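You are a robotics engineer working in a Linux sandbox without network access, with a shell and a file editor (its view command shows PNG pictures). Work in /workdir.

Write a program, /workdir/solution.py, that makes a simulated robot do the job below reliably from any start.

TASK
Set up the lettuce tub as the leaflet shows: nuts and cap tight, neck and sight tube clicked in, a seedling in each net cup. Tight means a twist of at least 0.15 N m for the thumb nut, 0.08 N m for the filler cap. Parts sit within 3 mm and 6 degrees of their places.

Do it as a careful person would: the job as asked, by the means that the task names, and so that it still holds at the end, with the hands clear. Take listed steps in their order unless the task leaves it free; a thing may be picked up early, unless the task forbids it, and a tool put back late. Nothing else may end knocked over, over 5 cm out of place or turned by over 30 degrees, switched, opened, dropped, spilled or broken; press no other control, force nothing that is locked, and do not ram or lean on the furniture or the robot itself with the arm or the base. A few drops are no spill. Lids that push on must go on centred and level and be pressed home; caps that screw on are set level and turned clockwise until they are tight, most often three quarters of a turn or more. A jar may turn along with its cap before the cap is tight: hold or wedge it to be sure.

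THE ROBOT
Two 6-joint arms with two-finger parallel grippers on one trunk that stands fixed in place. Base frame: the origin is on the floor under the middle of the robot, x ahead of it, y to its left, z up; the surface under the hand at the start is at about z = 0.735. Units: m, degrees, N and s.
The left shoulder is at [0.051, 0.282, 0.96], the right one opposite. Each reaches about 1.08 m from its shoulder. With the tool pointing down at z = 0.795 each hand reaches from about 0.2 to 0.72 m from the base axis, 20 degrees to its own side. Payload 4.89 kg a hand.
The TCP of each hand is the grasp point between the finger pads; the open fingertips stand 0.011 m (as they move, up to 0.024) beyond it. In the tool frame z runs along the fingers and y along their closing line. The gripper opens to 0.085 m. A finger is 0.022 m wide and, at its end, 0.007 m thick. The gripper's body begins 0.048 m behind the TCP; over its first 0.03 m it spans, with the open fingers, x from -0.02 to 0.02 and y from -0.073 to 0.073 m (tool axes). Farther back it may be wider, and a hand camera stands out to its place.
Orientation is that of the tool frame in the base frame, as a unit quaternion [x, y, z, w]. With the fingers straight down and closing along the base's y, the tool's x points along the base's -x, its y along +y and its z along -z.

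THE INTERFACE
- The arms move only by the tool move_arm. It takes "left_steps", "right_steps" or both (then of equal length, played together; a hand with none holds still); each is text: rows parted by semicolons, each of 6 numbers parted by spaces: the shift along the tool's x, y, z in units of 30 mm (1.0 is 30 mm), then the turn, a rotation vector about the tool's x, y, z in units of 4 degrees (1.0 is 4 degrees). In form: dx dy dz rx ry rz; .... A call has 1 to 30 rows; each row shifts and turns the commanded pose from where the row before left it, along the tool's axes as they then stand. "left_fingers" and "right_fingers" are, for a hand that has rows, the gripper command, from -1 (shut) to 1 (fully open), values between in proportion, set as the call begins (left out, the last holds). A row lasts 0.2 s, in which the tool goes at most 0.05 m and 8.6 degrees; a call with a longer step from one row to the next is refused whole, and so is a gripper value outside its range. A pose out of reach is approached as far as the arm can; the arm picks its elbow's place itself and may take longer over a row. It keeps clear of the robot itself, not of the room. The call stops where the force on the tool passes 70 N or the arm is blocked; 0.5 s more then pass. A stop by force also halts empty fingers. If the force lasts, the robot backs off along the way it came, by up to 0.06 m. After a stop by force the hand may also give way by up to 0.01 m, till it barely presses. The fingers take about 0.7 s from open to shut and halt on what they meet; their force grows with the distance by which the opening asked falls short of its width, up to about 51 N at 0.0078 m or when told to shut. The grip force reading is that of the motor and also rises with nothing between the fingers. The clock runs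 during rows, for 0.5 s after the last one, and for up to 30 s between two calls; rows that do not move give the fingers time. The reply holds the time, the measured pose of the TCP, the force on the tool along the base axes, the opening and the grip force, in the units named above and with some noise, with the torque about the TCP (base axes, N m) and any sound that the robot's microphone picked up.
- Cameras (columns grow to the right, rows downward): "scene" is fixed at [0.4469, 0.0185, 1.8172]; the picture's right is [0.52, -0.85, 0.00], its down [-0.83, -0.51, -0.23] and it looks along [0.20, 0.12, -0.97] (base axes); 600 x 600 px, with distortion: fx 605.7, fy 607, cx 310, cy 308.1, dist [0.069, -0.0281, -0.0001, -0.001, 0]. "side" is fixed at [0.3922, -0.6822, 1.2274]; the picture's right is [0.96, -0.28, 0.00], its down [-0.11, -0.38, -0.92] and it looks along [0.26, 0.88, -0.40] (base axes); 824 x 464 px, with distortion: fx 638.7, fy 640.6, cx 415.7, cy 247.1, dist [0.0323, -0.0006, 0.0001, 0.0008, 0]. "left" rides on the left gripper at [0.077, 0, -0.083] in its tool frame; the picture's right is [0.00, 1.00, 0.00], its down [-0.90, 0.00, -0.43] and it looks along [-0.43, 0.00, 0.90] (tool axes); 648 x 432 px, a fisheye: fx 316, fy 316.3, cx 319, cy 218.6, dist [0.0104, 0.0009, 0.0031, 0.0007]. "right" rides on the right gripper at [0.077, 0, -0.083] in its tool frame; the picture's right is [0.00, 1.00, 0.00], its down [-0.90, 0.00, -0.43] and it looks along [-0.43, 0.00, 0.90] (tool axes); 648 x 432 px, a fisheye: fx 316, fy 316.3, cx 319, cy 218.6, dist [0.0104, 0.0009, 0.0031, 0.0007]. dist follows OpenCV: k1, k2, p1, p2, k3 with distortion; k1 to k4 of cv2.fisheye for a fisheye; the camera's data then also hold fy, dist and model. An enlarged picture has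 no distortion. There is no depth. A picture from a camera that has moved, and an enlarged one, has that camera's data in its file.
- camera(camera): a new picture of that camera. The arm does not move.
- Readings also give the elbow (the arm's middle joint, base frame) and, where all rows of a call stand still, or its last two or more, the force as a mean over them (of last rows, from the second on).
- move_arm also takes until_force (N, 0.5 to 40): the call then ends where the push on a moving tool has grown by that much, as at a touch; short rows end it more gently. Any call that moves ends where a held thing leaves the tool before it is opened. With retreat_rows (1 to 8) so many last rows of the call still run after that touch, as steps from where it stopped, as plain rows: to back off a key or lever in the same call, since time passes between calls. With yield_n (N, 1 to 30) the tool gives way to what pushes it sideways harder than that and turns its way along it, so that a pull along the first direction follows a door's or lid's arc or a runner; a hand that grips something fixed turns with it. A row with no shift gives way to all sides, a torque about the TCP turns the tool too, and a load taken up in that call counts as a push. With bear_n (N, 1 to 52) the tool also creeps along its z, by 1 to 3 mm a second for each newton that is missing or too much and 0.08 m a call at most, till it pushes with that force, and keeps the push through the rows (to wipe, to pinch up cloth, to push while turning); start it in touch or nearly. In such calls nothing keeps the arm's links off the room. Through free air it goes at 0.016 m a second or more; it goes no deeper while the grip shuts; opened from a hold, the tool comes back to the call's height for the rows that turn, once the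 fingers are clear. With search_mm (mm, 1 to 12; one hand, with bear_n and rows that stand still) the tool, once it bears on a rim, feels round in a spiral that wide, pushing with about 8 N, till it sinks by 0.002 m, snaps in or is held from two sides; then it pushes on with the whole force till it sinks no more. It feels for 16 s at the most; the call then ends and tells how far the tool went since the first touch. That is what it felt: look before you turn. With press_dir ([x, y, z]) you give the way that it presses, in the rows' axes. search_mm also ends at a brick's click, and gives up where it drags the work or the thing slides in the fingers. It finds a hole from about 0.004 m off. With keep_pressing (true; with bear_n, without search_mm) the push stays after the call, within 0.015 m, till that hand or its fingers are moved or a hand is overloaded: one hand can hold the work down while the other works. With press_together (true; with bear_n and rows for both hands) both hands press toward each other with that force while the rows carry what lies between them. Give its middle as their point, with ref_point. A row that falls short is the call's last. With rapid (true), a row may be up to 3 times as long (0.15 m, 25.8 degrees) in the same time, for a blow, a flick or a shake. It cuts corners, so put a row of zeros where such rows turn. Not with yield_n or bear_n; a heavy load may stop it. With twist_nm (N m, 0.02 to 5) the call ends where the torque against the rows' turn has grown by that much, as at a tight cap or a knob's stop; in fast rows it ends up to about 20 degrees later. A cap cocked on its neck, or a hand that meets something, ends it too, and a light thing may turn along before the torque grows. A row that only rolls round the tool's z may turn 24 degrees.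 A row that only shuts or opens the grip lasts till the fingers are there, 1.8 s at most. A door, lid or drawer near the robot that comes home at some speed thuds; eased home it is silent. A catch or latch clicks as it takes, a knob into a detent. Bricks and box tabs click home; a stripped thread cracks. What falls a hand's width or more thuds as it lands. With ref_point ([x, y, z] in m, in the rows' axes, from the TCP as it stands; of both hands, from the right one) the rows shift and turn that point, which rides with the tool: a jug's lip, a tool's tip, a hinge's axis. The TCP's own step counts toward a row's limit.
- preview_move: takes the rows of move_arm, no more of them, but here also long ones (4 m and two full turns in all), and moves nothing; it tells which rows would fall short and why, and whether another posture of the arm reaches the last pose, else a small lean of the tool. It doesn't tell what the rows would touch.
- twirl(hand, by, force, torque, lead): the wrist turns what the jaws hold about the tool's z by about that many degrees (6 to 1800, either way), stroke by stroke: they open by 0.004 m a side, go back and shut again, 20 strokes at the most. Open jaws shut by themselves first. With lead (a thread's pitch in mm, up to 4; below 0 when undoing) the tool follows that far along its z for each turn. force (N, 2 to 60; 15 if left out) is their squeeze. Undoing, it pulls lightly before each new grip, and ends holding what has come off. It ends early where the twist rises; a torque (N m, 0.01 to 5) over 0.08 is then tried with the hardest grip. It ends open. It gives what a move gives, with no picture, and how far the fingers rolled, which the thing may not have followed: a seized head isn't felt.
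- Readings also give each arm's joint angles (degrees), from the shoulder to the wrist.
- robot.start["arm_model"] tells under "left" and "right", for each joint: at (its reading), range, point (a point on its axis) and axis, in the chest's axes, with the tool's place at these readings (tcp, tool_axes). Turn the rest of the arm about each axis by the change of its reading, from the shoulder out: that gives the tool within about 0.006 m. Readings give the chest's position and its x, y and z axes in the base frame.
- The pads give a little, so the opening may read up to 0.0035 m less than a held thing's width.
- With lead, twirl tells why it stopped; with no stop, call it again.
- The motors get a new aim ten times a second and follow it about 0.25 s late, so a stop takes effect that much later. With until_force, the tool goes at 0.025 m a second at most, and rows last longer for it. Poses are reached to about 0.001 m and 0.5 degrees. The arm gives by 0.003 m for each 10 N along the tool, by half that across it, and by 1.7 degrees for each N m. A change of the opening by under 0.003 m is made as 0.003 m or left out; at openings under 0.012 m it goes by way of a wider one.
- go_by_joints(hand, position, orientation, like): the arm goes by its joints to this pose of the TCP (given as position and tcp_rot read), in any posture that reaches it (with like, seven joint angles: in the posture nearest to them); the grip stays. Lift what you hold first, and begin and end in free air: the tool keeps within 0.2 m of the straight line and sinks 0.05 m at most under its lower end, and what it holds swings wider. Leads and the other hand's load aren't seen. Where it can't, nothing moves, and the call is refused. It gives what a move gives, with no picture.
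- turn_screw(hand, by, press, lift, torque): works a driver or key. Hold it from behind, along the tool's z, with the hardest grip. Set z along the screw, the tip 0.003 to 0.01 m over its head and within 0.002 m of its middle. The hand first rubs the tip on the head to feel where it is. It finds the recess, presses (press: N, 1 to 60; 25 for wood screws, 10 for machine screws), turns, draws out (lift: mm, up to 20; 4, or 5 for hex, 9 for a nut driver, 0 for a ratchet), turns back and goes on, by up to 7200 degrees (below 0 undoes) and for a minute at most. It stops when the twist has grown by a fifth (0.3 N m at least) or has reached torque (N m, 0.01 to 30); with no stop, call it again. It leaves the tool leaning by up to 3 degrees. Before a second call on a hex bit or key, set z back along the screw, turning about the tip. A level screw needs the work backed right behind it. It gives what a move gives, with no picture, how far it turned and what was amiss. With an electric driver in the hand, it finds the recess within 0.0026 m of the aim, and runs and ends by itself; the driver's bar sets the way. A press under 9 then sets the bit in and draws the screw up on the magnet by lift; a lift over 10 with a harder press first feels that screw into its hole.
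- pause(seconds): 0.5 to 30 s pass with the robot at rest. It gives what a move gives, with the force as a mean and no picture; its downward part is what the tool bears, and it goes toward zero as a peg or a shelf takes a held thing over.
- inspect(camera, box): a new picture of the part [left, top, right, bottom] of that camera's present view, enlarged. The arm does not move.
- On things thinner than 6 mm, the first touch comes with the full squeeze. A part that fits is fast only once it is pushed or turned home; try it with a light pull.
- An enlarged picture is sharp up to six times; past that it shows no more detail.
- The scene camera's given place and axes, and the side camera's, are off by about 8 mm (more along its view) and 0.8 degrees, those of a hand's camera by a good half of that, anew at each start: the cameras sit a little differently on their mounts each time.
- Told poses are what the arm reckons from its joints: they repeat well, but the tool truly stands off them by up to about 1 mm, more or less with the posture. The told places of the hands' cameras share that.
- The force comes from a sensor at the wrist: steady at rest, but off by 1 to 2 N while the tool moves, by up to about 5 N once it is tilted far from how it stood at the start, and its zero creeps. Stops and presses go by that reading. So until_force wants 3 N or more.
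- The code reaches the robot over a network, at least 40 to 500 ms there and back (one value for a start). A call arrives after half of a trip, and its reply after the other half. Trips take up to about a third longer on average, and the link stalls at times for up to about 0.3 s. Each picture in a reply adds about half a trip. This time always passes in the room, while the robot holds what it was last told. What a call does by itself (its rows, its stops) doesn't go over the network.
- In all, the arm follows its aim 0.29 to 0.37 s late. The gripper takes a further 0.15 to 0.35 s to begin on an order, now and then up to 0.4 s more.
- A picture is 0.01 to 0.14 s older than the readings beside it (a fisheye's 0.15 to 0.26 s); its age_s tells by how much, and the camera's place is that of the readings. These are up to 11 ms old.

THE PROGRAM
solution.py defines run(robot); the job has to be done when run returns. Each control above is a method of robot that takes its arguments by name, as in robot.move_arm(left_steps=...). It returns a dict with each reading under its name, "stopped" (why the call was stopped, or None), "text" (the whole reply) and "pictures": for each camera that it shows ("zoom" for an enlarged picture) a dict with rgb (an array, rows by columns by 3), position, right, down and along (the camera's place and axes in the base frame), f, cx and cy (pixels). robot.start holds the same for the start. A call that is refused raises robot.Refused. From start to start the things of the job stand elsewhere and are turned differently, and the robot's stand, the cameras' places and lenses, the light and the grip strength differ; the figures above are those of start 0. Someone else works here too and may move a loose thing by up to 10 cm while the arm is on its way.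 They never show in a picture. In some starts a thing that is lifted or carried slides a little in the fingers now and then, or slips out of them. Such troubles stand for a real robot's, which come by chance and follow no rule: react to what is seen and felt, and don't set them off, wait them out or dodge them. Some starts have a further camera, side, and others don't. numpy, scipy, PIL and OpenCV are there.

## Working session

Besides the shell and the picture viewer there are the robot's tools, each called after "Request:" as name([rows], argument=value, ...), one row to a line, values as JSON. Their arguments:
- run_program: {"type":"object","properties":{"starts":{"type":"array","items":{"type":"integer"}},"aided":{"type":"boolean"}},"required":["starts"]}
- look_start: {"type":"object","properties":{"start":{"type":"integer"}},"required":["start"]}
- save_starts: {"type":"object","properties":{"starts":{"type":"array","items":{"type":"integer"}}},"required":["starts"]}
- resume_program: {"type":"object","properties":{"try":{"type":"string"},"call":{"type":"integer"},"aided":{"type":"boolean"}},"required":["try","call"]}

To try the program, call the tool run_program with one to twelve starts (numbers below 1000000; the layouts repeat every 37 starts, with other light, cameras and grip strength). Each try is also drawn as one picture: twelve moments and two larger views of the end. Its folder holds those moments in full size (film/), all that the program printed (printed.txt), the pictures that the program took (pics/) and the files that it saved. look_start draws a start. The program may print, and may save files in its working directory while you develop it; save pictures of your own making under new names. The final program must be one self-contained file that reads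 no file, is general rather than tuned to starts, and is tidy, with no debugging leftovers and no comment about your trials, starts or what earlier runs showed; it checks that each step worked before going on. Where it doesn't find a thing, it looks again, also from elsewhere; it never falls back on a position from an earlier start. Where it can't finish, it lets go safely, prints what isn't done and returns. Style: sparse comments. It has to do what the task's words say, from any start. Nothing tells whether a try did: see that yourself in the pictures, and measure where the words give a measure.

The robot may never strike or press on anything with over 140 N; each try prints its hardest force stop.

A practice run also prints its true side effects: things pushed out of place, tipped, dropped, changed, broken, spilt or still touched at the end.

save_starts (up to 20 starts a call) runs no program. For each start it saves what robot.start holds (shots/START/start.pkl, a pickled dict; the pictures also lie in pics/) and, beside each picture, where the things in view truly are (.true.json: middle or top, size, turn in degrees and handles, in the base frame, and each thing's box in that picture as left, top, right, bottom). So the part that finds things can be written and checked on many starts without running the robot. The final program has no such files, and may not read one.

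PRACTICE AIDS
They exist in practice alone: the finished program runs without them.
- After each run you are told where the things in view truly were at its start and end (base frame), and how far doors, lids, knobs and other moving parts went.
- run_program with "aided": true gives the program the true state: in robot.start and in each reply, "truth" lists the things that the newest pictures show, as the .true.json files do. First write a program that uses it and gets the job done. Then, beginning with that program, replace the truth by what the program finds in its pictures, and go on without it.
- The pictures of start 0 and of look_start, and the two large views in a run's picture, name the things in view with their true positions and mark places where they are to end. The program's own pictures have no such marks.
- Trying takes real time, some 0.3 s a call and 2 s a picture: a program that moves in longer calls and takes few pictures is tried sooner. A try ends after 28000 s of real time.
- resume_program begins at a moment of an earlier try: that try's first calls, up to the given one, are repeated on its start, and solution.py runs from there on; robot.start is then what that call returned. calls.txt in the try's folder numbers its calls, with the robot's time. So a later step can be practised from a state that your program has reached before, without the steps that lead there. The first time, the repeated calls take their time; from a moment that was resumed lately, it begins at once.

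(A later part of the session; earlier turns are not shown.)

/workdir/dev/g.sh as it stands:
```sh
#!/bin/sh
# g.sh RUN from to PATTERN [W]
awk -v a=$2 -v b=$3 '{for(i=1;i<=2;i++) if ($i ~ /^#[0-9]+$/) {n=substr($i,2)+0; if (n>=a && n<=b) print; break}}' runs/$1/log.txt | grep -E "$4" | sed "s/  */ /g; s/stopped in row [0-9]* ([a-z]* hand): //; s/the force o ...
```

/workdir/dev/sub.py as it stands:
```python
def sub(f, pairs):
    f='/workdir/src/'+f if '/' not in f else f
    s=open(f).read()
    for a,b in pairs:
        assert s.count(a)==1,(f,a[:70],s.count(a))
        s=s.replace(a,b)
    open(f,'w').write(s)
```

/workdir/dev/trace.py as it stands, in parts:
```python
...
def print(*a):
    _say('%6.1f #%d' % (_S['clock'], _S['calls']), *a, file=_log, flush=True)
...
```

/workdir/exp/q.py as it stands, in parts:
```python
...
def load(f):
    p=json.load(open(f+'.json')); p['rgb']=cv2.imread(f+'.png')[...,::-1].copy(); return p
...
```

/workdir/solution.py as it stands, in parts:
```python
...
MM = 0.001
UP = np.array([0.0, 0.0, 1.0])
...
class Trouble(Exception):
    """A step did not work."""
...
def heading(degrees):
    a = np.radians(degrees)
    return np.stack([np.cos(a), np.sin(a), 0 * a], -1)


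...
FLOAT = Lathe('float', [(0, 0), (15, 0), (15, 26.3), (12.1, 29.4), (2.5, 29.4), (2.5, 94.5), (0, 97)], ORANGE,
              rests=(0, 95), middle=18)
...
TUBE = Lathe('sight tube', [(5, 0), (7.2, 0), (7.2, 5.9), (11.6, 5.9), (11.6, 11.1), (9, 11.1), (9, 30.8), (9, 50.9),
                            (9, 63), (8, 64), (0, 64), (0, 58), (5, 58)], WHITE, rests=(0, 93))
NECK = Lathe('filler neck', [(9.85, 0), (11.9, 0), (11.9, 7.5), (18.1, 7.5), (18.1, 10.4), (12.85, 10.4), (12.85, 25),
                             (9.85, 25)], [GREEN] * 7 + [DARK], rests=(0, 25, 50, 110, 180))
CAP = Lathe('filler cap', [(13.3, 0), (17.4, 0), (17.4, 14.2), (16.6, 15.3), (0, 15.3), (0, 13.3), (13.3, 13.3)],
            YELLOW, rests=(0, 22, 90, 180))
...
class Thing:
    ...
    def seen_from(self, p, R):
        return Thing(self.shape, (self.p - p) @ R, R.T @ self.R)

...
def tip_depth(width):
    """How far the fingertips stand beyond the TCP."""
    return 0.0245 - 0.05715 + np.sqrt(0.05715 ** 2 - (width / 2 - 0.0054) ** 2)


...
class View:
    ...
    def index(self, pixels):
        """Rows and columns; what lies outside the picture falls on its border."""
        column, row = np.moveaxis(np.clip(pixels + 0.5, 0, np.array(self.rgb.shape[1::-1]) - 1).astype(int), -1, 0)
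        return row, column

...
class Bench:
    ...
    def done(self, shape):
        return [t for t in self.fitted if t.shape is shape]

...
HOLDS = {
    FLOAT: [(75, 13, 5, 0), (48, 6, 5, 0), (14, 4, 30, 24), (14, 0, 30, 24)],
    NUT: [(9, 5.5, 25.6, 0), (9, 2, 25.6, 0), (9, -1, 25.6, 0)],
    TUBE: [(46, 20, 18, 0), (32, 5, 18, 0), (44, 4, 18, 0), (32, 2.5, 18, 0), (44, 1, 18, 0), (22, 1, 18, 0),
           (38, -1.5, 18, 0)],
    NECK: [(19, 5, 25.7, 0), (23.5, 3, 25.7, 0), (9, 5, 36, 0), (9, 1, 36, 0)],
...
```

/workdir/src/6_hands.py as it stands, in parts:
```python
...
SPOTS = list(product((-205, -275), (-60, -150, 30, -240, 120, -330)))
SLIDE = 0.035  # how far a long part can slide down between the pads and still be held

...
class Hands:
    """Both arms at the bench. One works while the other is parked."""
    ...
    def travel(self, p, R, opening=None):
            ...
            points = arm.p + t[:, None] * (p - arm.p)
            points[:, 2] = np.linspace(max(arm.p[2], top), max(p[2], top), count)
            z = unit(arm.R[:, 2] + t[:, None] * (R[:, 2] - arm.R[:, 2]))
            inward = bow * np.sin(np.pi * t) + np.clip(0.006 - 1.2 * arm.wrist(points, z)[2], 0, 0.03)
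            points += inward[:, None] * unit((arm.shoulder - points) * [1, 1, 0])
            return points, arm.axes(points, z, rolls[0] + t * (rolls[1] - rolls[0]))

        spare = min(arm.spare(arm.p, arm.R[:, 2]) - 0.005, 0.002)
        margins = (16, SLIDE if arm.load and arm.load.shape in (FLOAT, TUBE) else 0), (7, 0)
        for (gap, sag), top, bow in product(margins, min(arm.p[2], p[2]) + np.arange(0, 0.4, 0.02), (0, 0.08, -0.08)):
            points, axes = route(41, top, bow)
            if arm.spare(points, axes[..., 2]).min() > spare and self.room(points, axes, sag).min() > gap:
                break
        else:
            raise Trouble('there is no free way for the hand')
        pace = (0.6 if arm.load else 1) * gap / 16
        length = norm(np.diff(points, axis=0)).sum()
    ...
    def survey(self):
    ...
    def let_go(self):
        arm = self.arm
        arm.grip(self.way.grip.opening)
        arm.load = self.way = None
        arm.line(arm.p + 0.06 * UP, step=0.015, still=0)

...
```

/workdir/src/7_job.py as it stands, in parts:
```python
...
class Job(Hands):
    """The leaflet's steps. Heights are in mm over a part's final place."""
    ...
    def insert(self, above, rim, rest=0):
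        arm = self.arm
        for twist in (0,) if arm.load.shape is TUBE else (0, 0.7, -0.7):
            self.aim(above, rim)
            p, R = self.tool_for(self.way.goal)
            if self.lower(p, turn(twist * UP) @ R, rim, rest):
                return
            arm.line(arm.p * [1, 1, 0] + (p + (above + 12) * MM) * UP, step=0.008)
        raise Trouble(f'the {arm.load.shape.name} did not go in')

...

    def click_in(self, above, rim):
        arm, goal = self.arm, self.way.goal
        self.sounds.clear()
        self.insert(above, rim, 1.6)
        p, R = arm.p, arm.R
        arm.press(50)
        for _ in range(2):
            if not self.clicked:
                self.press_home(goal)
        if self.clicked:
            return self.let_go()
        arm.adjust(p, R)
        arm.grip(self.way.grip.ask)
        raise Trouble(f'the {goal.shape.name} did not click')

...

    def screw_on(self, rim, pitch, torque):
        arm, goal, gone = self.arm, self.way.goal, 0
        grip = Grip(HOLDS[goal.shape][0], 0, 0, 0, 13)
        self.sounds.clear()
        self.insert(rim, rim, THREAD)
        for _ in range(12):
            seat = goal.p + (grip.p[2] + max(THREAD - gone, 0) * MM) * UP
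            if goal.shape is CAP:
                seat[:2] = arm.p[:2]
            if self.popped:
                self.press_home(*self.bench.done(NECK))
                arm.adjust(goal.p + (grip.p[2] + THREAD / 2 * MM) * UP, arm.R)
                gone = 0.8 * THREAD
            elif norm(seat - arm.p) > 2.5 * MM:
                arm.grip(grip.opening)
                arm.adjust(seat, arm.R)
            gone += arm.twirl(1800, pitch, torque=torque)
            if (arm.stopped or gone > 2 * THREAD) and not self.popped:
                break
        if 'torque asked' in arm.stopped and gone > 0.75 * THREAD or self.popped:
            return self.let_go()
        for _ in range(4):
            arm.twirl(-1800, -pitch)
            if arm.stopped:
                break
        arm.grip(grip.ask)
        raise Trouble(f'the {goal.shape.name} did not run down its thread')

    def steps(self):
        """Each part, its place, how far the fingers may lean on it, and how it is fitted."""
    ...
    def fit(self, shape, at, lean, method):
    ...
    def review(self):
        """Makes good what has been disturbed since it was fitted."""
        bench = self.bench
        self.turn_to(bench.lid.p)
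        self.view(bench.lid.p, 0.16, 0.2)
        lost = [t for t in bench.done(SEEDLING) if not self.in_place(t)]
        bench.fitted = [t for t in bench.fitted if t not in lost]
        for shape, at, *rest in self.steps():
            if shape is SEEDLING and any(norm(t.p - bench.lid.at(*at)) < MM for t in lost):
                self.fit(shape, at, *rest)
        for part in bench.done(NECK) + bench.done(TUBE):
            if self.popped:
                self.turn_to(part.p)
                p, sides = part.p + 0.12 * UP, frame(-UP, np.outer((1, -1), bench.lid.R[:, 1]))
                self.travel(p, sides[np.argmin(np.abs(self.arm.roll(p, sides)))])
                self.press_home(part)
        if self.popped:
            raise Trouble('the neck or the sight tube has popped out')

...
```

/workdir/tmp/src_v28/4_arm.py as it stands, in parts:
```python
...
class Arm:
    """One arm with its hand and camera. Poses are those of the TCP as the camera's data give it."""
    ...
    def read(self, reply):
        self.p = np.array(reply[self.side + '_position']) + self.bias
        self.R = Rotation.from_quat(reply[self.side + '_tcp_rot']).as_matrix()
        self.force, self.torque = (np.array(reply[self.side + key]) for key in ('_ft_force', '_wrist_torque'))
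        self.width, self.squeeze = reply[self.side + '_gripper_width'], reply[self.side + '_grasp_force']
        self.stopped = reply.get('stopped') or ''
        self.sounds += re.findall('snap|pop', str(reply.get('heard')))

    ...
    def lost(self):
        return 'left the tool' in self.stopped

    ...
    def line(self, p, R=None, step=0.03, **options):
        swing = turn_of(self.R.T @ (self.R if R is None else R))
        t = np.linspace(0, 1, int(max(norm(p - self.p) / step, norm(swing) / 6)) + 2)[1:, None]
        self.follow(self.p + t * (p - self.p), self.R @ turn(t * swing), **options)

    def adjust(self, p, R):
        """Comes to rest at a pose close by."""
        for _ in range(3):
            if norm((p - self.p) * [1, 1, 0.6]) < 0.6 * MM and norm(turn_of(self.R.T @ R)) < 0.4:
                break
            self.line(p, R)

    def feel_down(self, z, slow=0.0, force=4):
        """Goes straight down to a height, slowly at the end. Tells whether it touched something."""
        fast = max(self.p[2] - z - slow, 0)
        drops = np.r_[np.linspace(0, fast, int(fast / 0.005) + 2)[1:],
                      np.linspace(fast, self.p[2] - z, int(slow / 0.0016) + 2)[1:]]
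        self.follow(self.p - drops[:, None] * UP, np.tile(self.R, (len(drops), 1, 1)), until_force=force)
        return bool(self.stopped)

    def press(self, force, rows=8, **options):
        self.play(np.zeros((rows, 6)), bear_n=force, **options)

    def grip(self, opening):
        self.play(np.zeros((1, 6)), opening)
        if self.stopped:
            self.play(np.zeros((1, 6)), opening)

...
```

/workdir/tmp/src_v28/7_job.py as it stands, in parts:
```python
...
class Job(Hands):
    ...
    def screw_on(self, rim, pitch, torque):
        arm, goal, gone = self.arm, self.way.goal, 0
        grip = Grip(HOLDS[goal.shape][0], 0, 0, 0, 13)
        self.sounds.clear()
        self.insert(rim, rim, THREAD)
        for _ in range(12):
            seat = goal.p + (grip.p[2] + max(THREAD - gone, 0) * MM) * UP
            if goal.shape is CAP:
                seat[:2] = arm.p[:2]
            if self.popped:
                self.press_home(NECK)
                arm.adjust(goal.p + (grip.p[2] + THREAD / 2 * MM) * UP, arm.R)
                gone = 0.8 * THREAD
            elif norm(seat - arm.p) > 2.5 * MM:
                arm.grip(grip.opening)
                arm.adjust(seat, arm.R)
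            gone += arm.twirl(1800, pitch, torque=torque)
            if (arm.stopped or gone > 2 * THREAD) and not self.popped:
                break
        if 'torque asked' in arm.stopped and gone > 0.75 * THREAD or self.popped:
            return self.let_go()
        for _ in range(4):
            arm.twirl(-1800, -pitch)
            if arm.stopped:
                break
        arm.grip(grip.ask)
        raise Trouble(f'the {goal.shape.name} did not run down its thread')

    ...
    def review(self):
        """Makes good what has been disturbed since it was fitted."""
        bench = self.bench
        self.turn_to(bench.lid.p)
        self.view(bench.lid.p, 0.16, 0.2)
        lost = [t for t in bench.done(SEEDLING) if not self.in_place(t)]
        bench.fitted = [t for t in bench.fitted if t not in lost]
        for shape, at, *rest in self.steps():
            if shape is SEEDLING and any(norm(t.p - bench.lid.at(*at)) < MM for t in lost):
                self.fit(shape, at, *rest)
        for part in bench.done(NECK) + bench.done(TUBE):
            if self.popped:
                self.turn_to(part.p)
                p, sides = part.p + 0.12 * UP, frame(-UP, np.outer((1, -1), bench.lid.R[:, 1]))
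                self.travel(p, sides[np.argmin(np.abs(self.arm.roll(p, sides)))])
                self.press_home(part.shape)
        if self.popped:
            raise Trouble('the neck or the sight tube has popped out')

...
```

```bash
cd /workdir && python3 - <<'E'
exec(open('dev/sub.py').read())
s=open('src/7_job.py').read()
a=s.index('    def click_in(self'); b=s.index('    def screw_on(self')
s=s[:a]+'''    def grip_low(self, p, width, height):
        """Takes a new grip on the part whose place is p, with the fingertips at a height."""
        arm = self.arm
        arm.grip(width + 13 * MM)
        arm.adjust(p * [1, 1, 0] + arm.p * UP, arm.R)
        arm.feel_down(p[2] + height * MM + tip_depth(width))
        arm.grip(width - 5 * MM)

    def click_in(self, above, rim):
        arm, goal = self.arm, self.way.goal
        self.sounds.clear()
        self.insert(above, rim, 1.6)
        arm.press(50)
        if not self.clicked:  # it may have tilted in the fingers, or still stand on the rim
            self.grip_low(goal.p, self.way.grip.width, 12 + rim)
            arm.press(50, search_mm=4)
        if not self.clicked:
            arm.press(50)
        if not self.clicked:
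            arm.load = goal.seen_from(arm.p - rim * MM * UP, arm.R)
            raise Trouble(f'the {goal.shape.name} did not click')
        self.let_go()

    def press_home(self, shape):
        """Presses on the flange of the neck or the sight tube; a push on the cap does not click the neck in."""
        arm, width = self.arm, HOLDS[CAP if shape is NECK else shape][0][2] * MM
        self.grip_low(self.bench.done(shape)[0].p, width, 12 if shape is NECK else 14.5)
        arm.press(50)
        arm.grip(width + 13 * MM)
        arm.line(arm.p + 0.04 * UP, step=0.045)

'''+s[b:]
open('src/7_job.py','w').write(s)
sub('7_job.py',[
('self.press_home(*self.bench.done(NECK))','self.press_home(NECK)'),
('self.press_home(part)','self.press_home(part.shape)'),
('(0,) if arm.load.shape is TUBE else','(0,) if arm.load.shape in LONG else'),
])
sub('6_hands.py',[
('SLIDE = 0.035  # how far a long part can slide down between the pads and still be held','LONG, SLIDE = (FLOAT, TUBE), 0.035  # these parts can slide so far down between the pads and still be held'),
('arm.load.shape in (FLOAT, TUBE) else 0','arm.load.shape in LONG else 0'),
])
sub('4_arm.py',[("return 'left the tool' in self.stopped","return 'left the tool' in self.stopped or self.width < 3 * MM")])
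E
cat > dev/x_slide.py <<'E'

# ======== experiment: the tube is gripped 4 mm low and aimed off; the first press on tube and neck is too weak ========
_X = dict(seen=set(), weak=False)
def _k(self): return int(abs(self.bench.tub.p[1] * 1e3 + self.bench.tub.p[0] * 2e3) / 50 + 0.5)
_lift = Hands.lift
def _l(self):
    arm, s = self.arm, self.arm.load.shape
    if s is TUBE and _k(self) % 3 and s not in _X['seen'] and self.way.grip.lean == 0 and self.way.goal.p[2] > self.bench.tub.p[2] - 0.03:
        _X['seen'].add(s); d = -4.3 * MM; print('EMULATED slide', s.name, d / MM); _X['off'] = True
        arm.grip(self.way.grip.opening); arm.line(arm.p + d * UP); arm.grip(0)
    _lift(self)
Hands.lift = _l
_lower = Job.lower
def _lw(self, p, R, *a):
    if _X.pop('off', 0): p = p + 1.3 * MM * heading(70.0 * _k(self))
    return _lower(self, p, R, *a)
Job.lower = _lw
_click, _press = Job.click_in, Arm.press
def _ck(self, *a): _X['weak'] = 'off' not in _X; _click(self, *a)
def _pr(self, force, *a, **k):
    if force == 50 and _X['weak']: force, _X['weak'] = 10, False
    _press(self, force, *a, **k)
Job.click_in, Arm.press = _ck, _pr
def _asm(self):
    self.survey(); steps = list(self.steps())
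    for s in steps[:6]: self.fit(*s); print('TRIAL fit', s[0].name, self.sounds)
Job.assemble = _asm
E
./build.sh dev/trace.py dev/x_slide.py && python3 -c "import ast;ast.parse(open('solution.py').read())" && awk 'length>120{print FILENAME": "FNR}' src/*.py
```

```text
1879 solution.py
```

Request:
run_program(starts=[78,91,54,40,80,58,59,81])

```text
start 78: the program ran to its end; ended at 847 s after 235 calls; force stops 0; side effects: none; picture: runs/044_start78/film.png
truly, at the start (base frame, m): level float middle [0.425, -0.058, 0.783], turned 111.0 degrees; holed tub lid middle [0.655, 0.56, 0.77], turned 0.0 degrees; net cup middle [0.538, 0.003, 0.767], turned 5.0 degrees; lettuce seedling middle [0.78, 0.454, 0.786], turned -90.0 degrees; net cup middle [0.623, -0.044, 0.767], turned -82.0 degrees; lettuce seedling middle [0.781, 0.384, 0.786], turned -23.0 degrees; net cup middle [0.441, 0.009, 0.758], turned 12.0 degrees; lettuce seedling middle [0.781, 0.316, 0.786], turned 44.0 degrees; net cup middle [0.695, 0.065, 0.767], turned -90.0 degrees; lettuce seedling middle [0.78, 0.246, 0.786], turned 111.0 degrees; net cup middle [0.695, -0.02, 0.767], turned -90.0 degrees; lettuce seedling middle [0.779, 0.175, 0.786], turned 178.0 degrees; net cup middle [0.695, -0.105, 0.767], turned -90.0 degrees; lettuce seedling middle [0.78, 0.104, 0.786], turned -115.0 degrees; thumb nut middle [0.354, 0.008, 0.742], turned 56.0 degrees; thumb nut middle [0.481, -0.145, 0.744], turned 19.0 degrees
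truly, at the end (base frame, m): level float middle [0.557, 0.179, 0.796], turned 111.0 degrees; holed tub lid middle [0.61, 0.279, 0.83], turned -90.0 degrees; net cup middle [0.538, 0.003, 0.767], turned 5.0 degrees; lettuce seedling middle [0.78, 0.454, 0.786], turned -90.0 degrees; net cup middle [0.623, -0.044, 0.767], turned -82.0 degrees; lettuce seedling middle [0.781, 0.384, 0.786], turned -23.0 degrees; net cup middle [0.441, 0.009, 0.758], turned 12.0 degrees; lettuce seedling middle [0.781, 0.316, 0.786], turned 44.0 degrees; net cup middle [0.695, 0.065, 0.767], turned -90.0 degrees; lettuce seedling middle [0.78, 0.246, 0.786], turned 111.0 degrees; net cup middle [0.695, -0.02, 0.767], turned -90.0 degrees; lettuce seedling middle [0.779, 0.175, 0.786], turned 178.0 degrees; net cup middle [0.695, -0.105, 0.767], turned -90.0 degrees; lettuce seedling middle [0.78, 0.104, 0.786], turned -115.0 degrees; thumb nut middle [0.609, 0.407, 0.827], turned 101.0 degrees; thumb nut middle [0.61, 0.151, 0.827], turned 5.0 degrees

start 91: the program ran to its end; ended at 651 s after 186 calls; force stops 0; side effects: none; picture: runs/044_start91/film.png
truly, at the start (base frame, m): level float middle [0.587, -0.001, 0.792], turned -167.0 degrees; holed tub lid middle [0.705, 0.51, 0.77], turned 0.0 degrees; net cup middle [0.549, -0.164, 0.767], turned 107.0 degrees; lettuce seedling middle [0.83, 0.404, 0.786], turned -90.0 degrees; net cup middle [0.66, -0.059, 0.767], turned 106.0 degrees; lettuce seedling middle [0.831, 0.334, 0.786], turned -23.0 degrees; net cup middle [0.432, 0.018, 0.758], turned 82.0 degrees; lettuce seedling middle [0.831, 0.266, 0.786], turned 44.0 degrees; net cup middle [0.757, 0.028, 0.767], turned 57.0 degrees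; lettuce seedling middle [0.83, 0.196, 0.786], turned 111.0 degrees; net cup middle [0.745, -0.07, 0.767], turned -90.0 degrees; lettuce seedling middle [0.829, 0.125, 0.786], turned 178.0 degrees; net cup middle [0.745, -0.155, 0.767], turned -90.0 degrees; lettuce seedling middle [0.83, 0.054, 0.786], turned -115.0 degrees; thumb nut middle [0.58, -0.08, 0.751], turned -134.0 degrees; thumb nut middle [0.526, -0.002, 0.742], turned -72.0 degrees
truly, at the end (base frame, m): level float middle [0.61, 0.129, 0.796], turned -136.0 degrees; holed tub lid middle [0.661, 0.231, 0.83], turned -90.0 degrees; net cup middle [0.549, -0.164, 0.767], turned 107.0 degrees; lettuce seedling middle [0.83, 0.404, 0.786], turned -90.0 degrees; net cup middle [0.66, -0.059, 0.767], turned 106.0 degrees; lettuce seedling middle [0.831, 0.334, 0.786], turned -23.0 degrees; net cup middle [0.432, 0.018, 0.758], turned 82.0 degrees; lettuce seedling middle [0.831, 0.266, 0.786], turned 44.0 degrees; net cup middle [0.757, 0.028, 0.767], turned 57.0 degrees; lettuce seedling middle [0.83, 0.196, 0.786], turned 111.0 degrees; net cup middle [0.745, -0.07, 0.767], turned -90.0 degrees; lettuce seedling middle [0.829, 0.125, 0.786], turned 178.0 degrees; net cup middle [0.745, -0.155, 0.767], turned -90.0 degrees; lettuce seedling middle [0.83, 0.054, 0.786], turned -115.0 degrees; thumb nut middle [0.661, 0.102, 0.827], turned 178.0 degrees; thumb nut middle [0.659, 0.358, 0.827], turned -32.0 degrees

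start 54: the program ran to its end; ended at 708 s after 177 calls; force stops 0; side effects: none; picture: runs/044_start54/film.png
truly, at the start (base frame, m): level float middle [0.587, -0.001, 0.792], turned -167.0 degrees; holed tub lid middle [0.705, 0.51, 0.77], turned 0.0 degrees; net cup middle [0.549, -0.164, 0.767], turned 107.0 degrees; lettuce seedling middle [0.83, 0.404, 0.786], turned -90.0 degrees; net cup middle [0.66, -0.059, 0.767], turned 106.0 degrees; lettuce seedling middle [0.831, 0.334, 0.786], turned -23.0 degrees; net cup middle [0.432, 0.018, 0.758], turned 82.0 degrees; lettuce seedling middle [0.831, 0.266, 0.786], turned 44.0 degrees; net cup middle [0.757, 0.028, 0.767], turned 57.0 degrees; lettuce seedling middle [0.83, 0.196, 0.786], turned 111.0 degrees; net cup middle [0.745, -0.07, 0.767], turned -90.0 degrees; lettuce seedling middle [0.829, 0.125, 0.786], turned 178.0 degrees; net cup middle [0.745, -0.155, 0.767], turned -90.0 degrees; lettuce seedling middle [0.83, 0.054, 0.786], turned -115.0 degrees; thumb nut middle [0.58, -0.08, 0.751], turned -134.0 degrees; thumb nut middle [0.526, -0.002, 0.742], turned -72.0 degrees
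truly, at the end (base frame, m): level float middle [0.608, 0.13, 0.796], turned 167.0 degrees; holed tub lid middle [0.661, 0.23, 0.83], turned -90.0 degrees; net cup middle [0.549, -0.164, 0.767], turned 107.0 degrees; lettuce seedling middle [0.83, 0.404, 0.786], turned -90.0 degrees; net cup middle [0.66, -0.059, 0.767], turned 106.0 degrees; lettuce seedling middle [0.831, 0.334, 0.786], turned -23.0 degrees; net cup middle [0.432, 0.018, 0.758], turned 82.0 degrees; lettuce seedling middle [0.831, 0.266, 0.786], turned 44.0 degrees; net cup middle [0.757, 0.028, 0.767], turned 57.0 degrees; lettuce seedling middle [0.83, 0.196, 0.786], turned 111.0 degrees; net cup middle [0.745, -0.07, 0.767], turned -90.0 degrees; lettuce seedling middle [0.829, 0.125, 0.786], turned 178.0 degrees; net cup middle [0.745, -0.155, 0.767], turned -90.0 degrees; lettuce seedling middle [0.83, 0.054, 0.786], turned -115.0 degrees; thumb nut middle [0.661, 0.101, 0.827], turned 167.0 degrees; thumb nut middle [0.661, 0.357, 0.827], turned -87.0 degrees

start 40: the program ran to its end; ended at 787 s after 252 calls; force stops 0; side effects: none; picture: runs/044_start40/film.png
truly, at the start (base frame, m): level float middle [0.356, -0.01, 0.783], turned 4.0 degrees; holed tub lid middle [0.655, 0.51, 0.77], turned 0.0 degrees; net cup middle [0.592, -0.033, 0.767], turned 160.0 degrees; lettuce seedling middle [0.78, 0.404, 0.786], turned -90.0 degrees; net cup middle [0.422, -0.013, 0.758], turned -166.0 degrees; lettuce seedling middle [0.781, 0.335, 0.786], turned -23.0 degrees; net cup middle [0.651, -0.157, 0.767], turned 45.0 degrees; lettuce seedling middle [0.781, 0.266, 0.786], turned 44.0 degrees; net cup middle [0.684, 0.026, 0.767], turned -72.0 degrees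; lettuce seedling middle [0.78, 0.196, 0.786], turned 111.0 degrees; net cup middle [0.723, -0.06, 0.767], turned 96.0 degrees; lettuce seedling middle [0.779, 0.125, 0.786], turned 178.0 degrees; net cup middle [0.739, -0.168, 0.767], turned -122.0 degrees; lettuce seedling middle [0.779, 0.054, 0.786], turned -115.0 degrees; thumb nut middle [0.555, -0.118, 0.751], turned 118.0 degrees; thumb nut middle [0.507, 0.011, 0.751], turned -109.0 degrees
truly, at the end (base frame, m): level float middle [0.558, 0.131, 0.796], turned -27.0 degrees; holed tub lid middle [0.61, 0.23, 0.83], turned -90.0 degrees; net cup middle [0.592, -0.033, 0.767], turned 160.0 degrees; lettuce seedling middle [0.78, 0.404, 0.786], turned -90.0 degrees; net cup middle [0.422, -0.013, 0.758], turned -166.0 degrees; lettuce seedling middle [0.781, 0.334, 0.786], turned -23.0 degrees; net cup middle [0.651, -0.157, 0.767], turned 45.0 degrees; lettuce seedling middle [0.781, 0.266, 0.786], turned 44.0 degrees; net cup middle [0.684, 0.026, 0.767], turned -72.0 degrees; lettuce seedling middle [0.78, 0.196, 0.786], turned 111.0 degrees; net cup middle [0.723, -0.06, 0.767], turned 96.0 degrees; lettuce seedling middle [0.779, 0.125, 0.786], turned 178.0 degrees; net cup middle [0.739, -0.168, 0.767], turned -122.0 degrees; lettuce seedling middle [0.78, 0.054, 0.786], turned -115.0 degrees; thumb nut middle [0.61, 0.103, 0.827], turned 81.0 degrees; thumb nut middle [0.609, 0.359, 0.827], turned -83.0 degrees

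start 80: the program ran to its end; ended at 809 s after 229 calls; force stops 0; side effects: none; picture: runs/044_start80/film.png
truly, at the start (base frame, m): level float middle [0.574, -0.177, 0.749], turned -90.0 degrees; holed tub lid middle [0.805, 0.46, 0.77], turned 0.0 degrees; net cup middle [0.735, -0.041, 0.767], turned 86.0 degrees; lettuce seedling middle [0.93, 0.354, 0.786], turned -90.0 degrees; net cup middle [0.76, -0.12, 0.767], turned -90.0 degrees; lettuce seedling middle [0.931, 0.284, 0.786], turned -23.0 degrees; net cup middle [0.76, -0.205, 0.767], turned -90.0 degrees; lettuce seedling middle [0.931, 0.216, 0.786], turned 44.0 degrees; net cup middle [0.845, -0.035, 0.767], turned -90.0 degrees; lettuce seedling middle [0.93, 0.146, 0.786], turned 111.0 degrees; net cup middle [0.845, -0.12, 0.767], turned -90.0 degrees; lettuce seedling middle [0.929, 0.075, 0.786], turned 178.0 degrees; net cup middle [0.845, -0.205, 0.767], turned -90.0 degrees; lettuce seedling middle [0.929, 0.004, 0.786], turned -115.0 degrees; thumb nut middle [0.504, -0.163, 0.742], turned -32.0 degrees; thumb nut middle [0.684, -0.236, 0.751], turned -68.0 degrees
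truly, at the end (base frame, m): level float middle [0.709, 0.079, 0.796], turned -135.0 degrees; holed tub lid middle [0.761, 0.179, 0.83], turned -89.0 degrees; net cup middle [0.735, -0.04, 0.767], turned 86.0 degrees; lettuce seedling middle [0.93, 0.354, 0.786], turned -90.0 degrees; net cup middle [0.76, -0.119, 0.767], turned -90.0 degrees; lettuce seedling middle [0.931, 0.285, 0.786], turned -23.0 degrees; net cup middle [0.76, -0.204, 0.767], turned -90.0 degrees; lettuce seedling middle [0.931, 0.216, 0.786], turned 44.0 degrees; net cup middle [0.845, -0.034, 0.767], turned -90.0 degrees; lettuce seedling middle [0.93, 0.147, 0.786], turned 111.0 degrees; net cup middle [0.845, -0.119, 0.767], turned -90.0 degrees; lettuce seedling middle [0.929, 0.076, 0.786], turned 178.0 degrees; net cup middle [0.845, -0.204, 0.767], turned -90.0 degrees; lettuce seedling middle [0.93, 0.004, 0.786], turned -115.0 degrees; thumb nut middle [0.761, 0.308, 0.827], turned -15.0 degrees; thumb nut middle [0.761, 0.052, 0.827], turned -142.0 degrees

start 58: the program ran to its end; ended at 1688 s after 887 calls; force stops 0; side effects: none; picture: runs/044_start58/film.png
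truly, at the start (base frame, m): level float middle [0.601, -0.252, 0.792], turned 170.0 degrees; holed tub lid middle [0.705, 0.36, 0.77], turned 0.0 degrees; net cup middle [0.66, -0.135, 0.767], turned -90.0 degrees; lettuce seedling middle [0.83, 0.254, 0.786], turned -90.0 degrees; net cup middle [0.66, -0.22, 0.767], turned -90.0 degrees; lettuce seedling middle [0.79, 0.184, 0.786], turned -65.0 degrees; net cup middle [0.464, -0.168, 0.758], turned 108.0 degrees; lettuce seedling middle [0.831, 0.116, 0.786], turned 44.0 degrees; net cup middle [0.745, -0.135, 0.767], turned -90.0 degrees; lettuce seedling middle [0.83, 0.046, 0.786], turned 111.0 degrees; net cup middle [0.769, -0.206, 0.767], turned 79.0 degrees; lettuce seedling middle [0.829, -0.025, 0.786], turned 178.0 degrees; net cup middle [0.745, -0.305, 0.767], turned -90.0 degrees; lettuce seedling middle [0.829, -0.096, 0.786], turned -115.0 degrees; thumb nut middle [0.559, -0.177, 0.751], turned -69.0 degrees; thumb nut middle [0.517, -0.319, 0.742], turned -38.0 degrees
truly, at the end (base frame, m): level float middle [0.608, -0.018, 0.796], turned -159.0 degrees; holed tub lid middle [0.661, 0.082, 0.83], turned -90.0 degrees; net cup middle [0.66, -0.135, 0.767], turned -90.0 degrees; lettuce seedling middle [0.83, 0.254, 0.786], turned -90.0 degrees; net cup middle [0.66, -0.22, 0.767], turned -90.0 degrees; lettuce seedling middle [0.79, 0.184, 0.786], turned -65.0 degrees; net cup middle [0.464, -0.168, 0.758], turned 108.0 degrees; lettuce seedling middle [0.831, 0.116, 0.786], turned 44.0 degrees; net cup middle [0.745, -0.135, 0.767], turned -90.0 degrees; lettuce seedling middle [0.83, 0.046, 0.786], turned 111.0 degrees; net cup middle [0.769, -0.206, 0.767], turned 79.0 degrees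; lettuce seedling middle [0.829, -0.025, 0.786], turned 178.0 degrees; net cup middle [0.745, -0.305, 0.767], turned -90.0 degrees; lettuce seedling middle [0.829, -0.096, 0.786], turned -115.0 degrees; thumb nut middle [0.661, 0.209, 0.827], turned -55.0 degrees; thumb nut middle [0.661, -0.047, 0.827], turned -41.0 degrees

start 59: the program ran to its end; ended at 786 s after 210 calls; force stops 0; side effects: none; picture: runs/044_start59/film.png
truly, at the start (base frame, m): level float middle [0.51, -0.107, 0.783], turned 2.0 degrees; holed tub lid middle [0.755, 0.46, 0.77], turned 0.0 degrees; net cup middle [0.71, -0.035, 0.767], turned -90.0 degrees; lettuce seedling middle [0.88, 0.354, 0.786], turned -90.0 degrees; net cup middle [0.71, -0.12, 0.767], turned -90.0 degrees; lettuce seedling middle [0.881, 0.284, 0.786], turned -23.0 degrees; net cup middle [0.612, -0.145, 0.767], turned 76.0 degrees; lettuce seedling middle [0.881, 0.216, 0.786], turned 44.0 degrees; net cup middle [0.795, -0.035, 0.767], turned -90.0 degrees; lettuce seedling middle [0.88, 0.146, 0.786], turned 111.0 degrees; net cup middle [0.806, -0.138, 0.767], turned 84.0 degrees; lettuce seedling middle [0.879, 0.075, 0.786], turned 178.0 degrees; net cup middle [0.82, -0.218, 0.767], turned 46.0 degrees; lettuce seedling middle [0.893, -0.035, 0.786], turned 21.0 degrees; thumb nut middle [0.592, -0.052, 0.751], turned -50.0 degrees; thumb nut middle [0.65, -0.224, 0.751], turned 146.0 degrees
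truly, at the end (base frame, m): level float middle [0.66, 0.081, 0.796], turned -5.0 degrees; holed tub lid middle [0.711, 0.181, 0.83], turned -89.0 degrees; net cup middle [0.71, -0.035, 0.767], turned -90.0 degrees; lettuce seedling middle [0.88, 0.354, 0.786], turned -90.0 degrees; net cup middle [0.71, -0.12, 0.767], turned -90.0 degrees; lettuce seedling middle [0.881, 0.284, 0.786], turned -23.0 degrees; net cup middle [0.612, -0.145, 0.767], turned 76.0 degrees; lettuce seedling middle [0.881, 0.216, 0.786], turned 44.0 degrees; net cup middle [0.795, -0.035, 0.767], turned -90.0 degrees; lettuce seedling middle [0.88, 0.146, 0.786], turned 111.0 degrees; net cup middle [0.806, -0.138, 0.767], turned 84.0 degrees; lettuce seedling middle [0.879, 0.075, 0.786], turned 178.0 degrees; net cup middle [0.82, -0.218, 0.767], turned 46.0 degrees; lettuce seedling middle [0.893, -0.035, 0.786], turned 21.0 degrees; thumb nut middle [0.71, 0.308, 0.827], turned -6.0 degrees; thumb nut middle [0.711, 0.052, 0.827], turned -152.0 degrees

start 81: the program ran to its end; ended at 782 s after 228 calls; force stops 0; side effects: none; picture: runs/044_start81/film.png
truly, at the start (base frame, m): level float middle [0.548, 0.032, 0.783], turned -173.0 degrees; holed tub lid middle [0.755, 0.56, 0.77], turned 0.0 degrees; net cup middle [0.718, 0.05, 0.767], turned 33.0 degrees; lettuce seedling middle [0.88, 0.454, 0.786], turned -90.0 degrees; net cup middle [0.47, -0.012, 0.758], turned 124.0 degrees; lettuce seedling middle [0.881, 0.384, 0.786], turned -23.0 degrees; net cup middle [0.71, -0.105, 0.767], turned -90.0 degrees; lettuce seedling middle [0.881, 0.316, 0.786], turned 44.0 degrees; net cup middle [0.795, 0.065, 0.767], turned -90.0 degrees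; lettuce seedling middle [0.88, 0.246, 0.786], turned 111.0 degrees; net cup middle [0.795, -0.02, 0.767], turned -90.0 degrees; lettuce seedling middle [0.879, 0.175, 0.786], turned 178.0 degrees; net cup middle [0.782, -0.117, 0.767], turned 11.0 degrees; lettuce seedling middle [0.88, 0.104, 0.786], turned -115.0 degrees; thumb nut middle [0.457, -0.082, 0.742], turned 24.0 degrees; thumb nut middle [0.705, -0.03, 0.751], turned 158.0 degrees
truly, at the end (base frame, m): level float middle [0.657, 0.179, 0.796], turned 160.0 degrees; holed tub lid middle [0.709, 0.28, 0.83], turned -90.0 degrees; net cup middle [0.718, 0.05, 0.767], turned 33.0 degrees; lettuce seedling middle [0.88, 0.454, 0.786], turned -90.0 degrees; net cup middle [0.47, -0.012, 0.758], turned 124.0 degrees; lettuce seedling middle [0.881, 0.384, 0.786], turned -23.0 degrees; net cup middle [0.71, -0.105, 0.767], turned -90.0 degrees; lettuce seedling middle [0.881, 0.316, 0.786], turned 44.0 degrees; net cup middle [0.795, 0.065, 0.767], turned -90.0 degrees; lettuce seedling middle [0.88, 0.246, 0.786], turned 111.0 degrees; net cup middle [0.795, -0.02, 0.767], turned -90.0 degrees; lettuce seedling middle [0.879, 0.175, 0.786], turned 178.0 degrees; net cup middle [0.782, -0.117, 0.767], turned 11.0 degrees; lettuce seedling middle [0.88, 0.104, 0.786], turned -115.0 degrees; thumb nut middle [0.71, 0.151, 0.827], turned 69.0 degrees; thumb nut middle [0.709, 0.407, 0.827], turned -158.0 degrees
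```

```bash
cd /workdir; for s in 78 91 54 40 80 58 59 81; do echo == $s; dev/g.sh 044_start$s 0 999 'EMUL|Trying|TRIAL fit (sight|fill)|bear_n.: (10|50)|Stopped' 175; done
```

```text
== 78
 #197 move l 8 {bear_n: 10} [-52.3 -98.7 65.4] F [-2. 1. 10.] w17.5 g40.2 
 #203 move l 8 {bear_n: 50, search_mm: 4} [ -52.3 -102.2 41.4] F [2. 9. 9.] w16.8 g19.0 went: [-0.0007, -0.0024, -0.0012]
 #204 move l 8 {bear_n: 50} [ -51.9 -101.9 33.7] F [-6. 17. 50.] w16.5 g19.3 HEARD snap
 768.1 #206 TRIAL fit sight tube [snap]
 #224 move r 8 {bear_n: 10} [ 53.3 -99.9 34.1] F [-3. 0. 11.] w25.5 g40.6 
 #230 move r 8 {bear_n: 50, search_mm: 4} [ 51.4 -100.6 40.8] F [0. 0. 8.] w25.5 g19.9 went: [-0.0011, -0.0001, -0.001]
 #231 move r 8 {bear_n: 50} [ 51.5 -100.7 32.8] F [-8. -7. 49.] w25.5 g19.9 HEARD snap
 840.9 #233 TRIAL fit filler neck [snap]
== 91
 553.8 #142 EMULATED slide sight tube -4.3
 #152 move r 8 {bear_n: 50} [-47.8 -97.3 58. ] F [-4. -2. 49.] w17.1 g45.6 
 #158 move r 8 {bear_n: 50, search_mm: 4} [-48.7 -98.9 34.7] F [-3. -1. 4.] w16.4 g24.0 SANK went: [0.0023, -0.0009, -0.0075] HEARD snap
 595.8 #160 TRIAL fit sight tube [snap]
 #177 move r 8 {bear_n: 10} [ 56.2 -97.4 37. ] F [-1. -1. 10.] w25.9 g45.7 
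 #183 move r 8 {bear_n: 50, search_mm: 4} [ 56. -95.8 33.5] F [-4. -1. 4.] w25.5 g28.5 SANK went: [0.0003, 0.0019, -0.0082] HEARD snap
 646.7 #185 TRIAL fit filler neck [snap]
== 54
 609.0 #137 EMULATED slide sight tube -4.3
 #147 move r 8 {bear_n: 50} [-49.3 -98.1 55.4] F [-10. -8. 49.] w17.3 g39.4 HEARD snap
 637.9 #149 TRIAL fit sight tube [snap]
 #167 move r 8 {bear_n: 10} [ 54.7 -97.4 37.5] F [-2. -1. 10.] w26.4 g38.7 
 #174 move r 8 {bear_n: 50, search_mm: 4} [ 54.7 -99.9 33.3] F [-4. -3. 4.] w25.6 g21.8 SANK went: [0.0005, -0.0014, -0.0087] HEARD snap
 703.1 #176 TRIAL fit filler neck [snap]
== 40
 617.4 #171 EMULATED slide sight tube -4.3
 #181 move l 8 {bear_n: 50} [ -46.7 -104.9 60.1] F [ 1. 3. 43.] w17.0 g40.9 
 #188 move l 8 {bear_n: 50, search_mm: 4} [ -50.9 -102. 34.4] F [0. 3. 3.] w16.4 g17.6 SANK went: [-0.0022, 0.0006, -0.0086] HEARD snap
 655.4 #190 TRIAL fit sight tube [snap]
 #245 move l 8 {bear_n: 10} [ 55.4 -101. 37.2] F [-1. 2. 10.] w26.7 g41.0 
 #249 move l 8 {bear_n: 50, search_mm: 4} [ 55. -99.1 33.3] F [-1. 1. 3.] w26.0 g18.9 SANK went: [-0.0006, 0.0016, -0.0039] HEARD snap
 784.1 #251 TRIAL fit filler neck [snap]
== 80
 667.6 #166 EMULATED slide sight tube -4.3
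 #176 move r 8 {bear_n: 50} [-47.2 -99.1 57. ] F [ 7. 3. 43.] w17.2 g46.7 
 #183 move r 8 {bear_n: 50, search_mm: 4} [ -51.9 -101.2 35.1] F [-2. 1. 5.] w16.4 g16.8 SANK went: [-0.0018, -0.0003, -0.0064] HEARD snap
 709.5 #185 TRIAL fit sight tube [snap]
 #222 move l 8 {bear_n: 10} [ 52.1 -99.4 37.2] F [ 1. -0. 9.] w26.4 g46.9 
 #226 move l 8 {bear_n: 50, search_mm: 4} [ 54. -100. 32.4] F [-4. 2. 6.] w25.6 g22.2 SANK went: [0.002, -0.0006, -0.0046] HEARD snap
 805.5 #228 TRIAL fit filler neck [snap]
== 58
 621.5 #174 EMULATED slide sight tube -4.3
 #184 move r 8 {bear_n: 50} [-53. -97. 60.6] F [-8. -3. 50.] w17.1 g44.7 
 #190 move r 8 {bear_n: 50, search_mm: 4} [ -53.2 -100.2 29.6] F [-3. -1. 9.] w12.9 g0.1 went: [0.0004, -0.0006, -0.0001]
 #191 move r 8 {bear_n: 50} [ -52.7 -100.3 29.4] F [-11. -6. 49.] w13.7 g2.4 
 670.5 #191 Trying again: the sight tube did not click.
 803.9 #279 Trying again: no sight tube is in sight.
 953.5 #381 Trying again: no sight tube is in sight.
1116.7 #495 Trying again: no sight tube is in sight.
1280.8 #610 Trying again: no sight tube is in sight.
1447.0 #724 Trying again: no sight tube is in sight.
1609.8 #838 Trying again: no sight tube is in sight.
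1685.0 #886 Trying again: no sight tube is in sight.
1685.0 #886 Stopped: the sight tube could not be fitted. Not fitted: sight tube, filler neck, filler cap, net cup, net cup, net cup, net cup, net cup, net cup, seedling, seedl
== 59
 660.3 #158 EMULATED slide sight tube -4.3
 #172 move r 8 {bear_n: 50} [-50.7 -94.7 61.6] F [-8. -5. 49.] w17.2 g44.9 
 #178 move r 8 {bear_n: 50, search_mm: 4} [-52.6 -98.5 34. ] F [-4. -1. 4.] w16.4 g22.4 SANK went: [-0.0011, -0.0014, -0.0085] HEARD snap
 714.0 #180 TRIAL fit sight tube [snap]
 #200 move r 8 {bear_n: 10} [ 53.1 -98.2 36.9] F [-3. -1. 11.] w26.8 g45.2 
 #207 move r 8 {bear_n: 50, search_mm: 4} [ 53.5 -97.6 33. ] F [-4. -1. 4.] w26.8 g36.0 SANK went: [0.0005, 0.0009, -0.0092] HEARD snap
 781.7 #209 TRIAL fit filler neck [snap]
== 81
 647.3 #171 EMULATED slide sight tube -4.3
 #181 move l 8 {bear_n: 50} [ -48.7 -100.4 62. ] F [ 6. -2. 47.] w17.3 g42.4 
 #187 move l 8 {bear_n: 50, search_mm: 4} [ -49.9 -100.5 34.8] F [-5. -0. 6.] w17.5 g25.5 SANK went: [0.0029, -0.0021, -0.0072] HEARD snap
 691.1 #189 TRIAL fit sight tube [snap]
 #221 move l 8 {bear_n: 10} [ 53.5 -100. 37.6] F [-0. -0. 9.] w26.9 g43.0 
 #225 move l 8 {bear_n: 50, search_mm: 4} [ 52. -100.3 34. ] F [-4. 1. 4.] w26.9 g41.3 SANK went: [-0.0017, -0.0001, -0.0038] HEARD snap
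 778.8 #227 TRIAL fit filler neck [snap]
```

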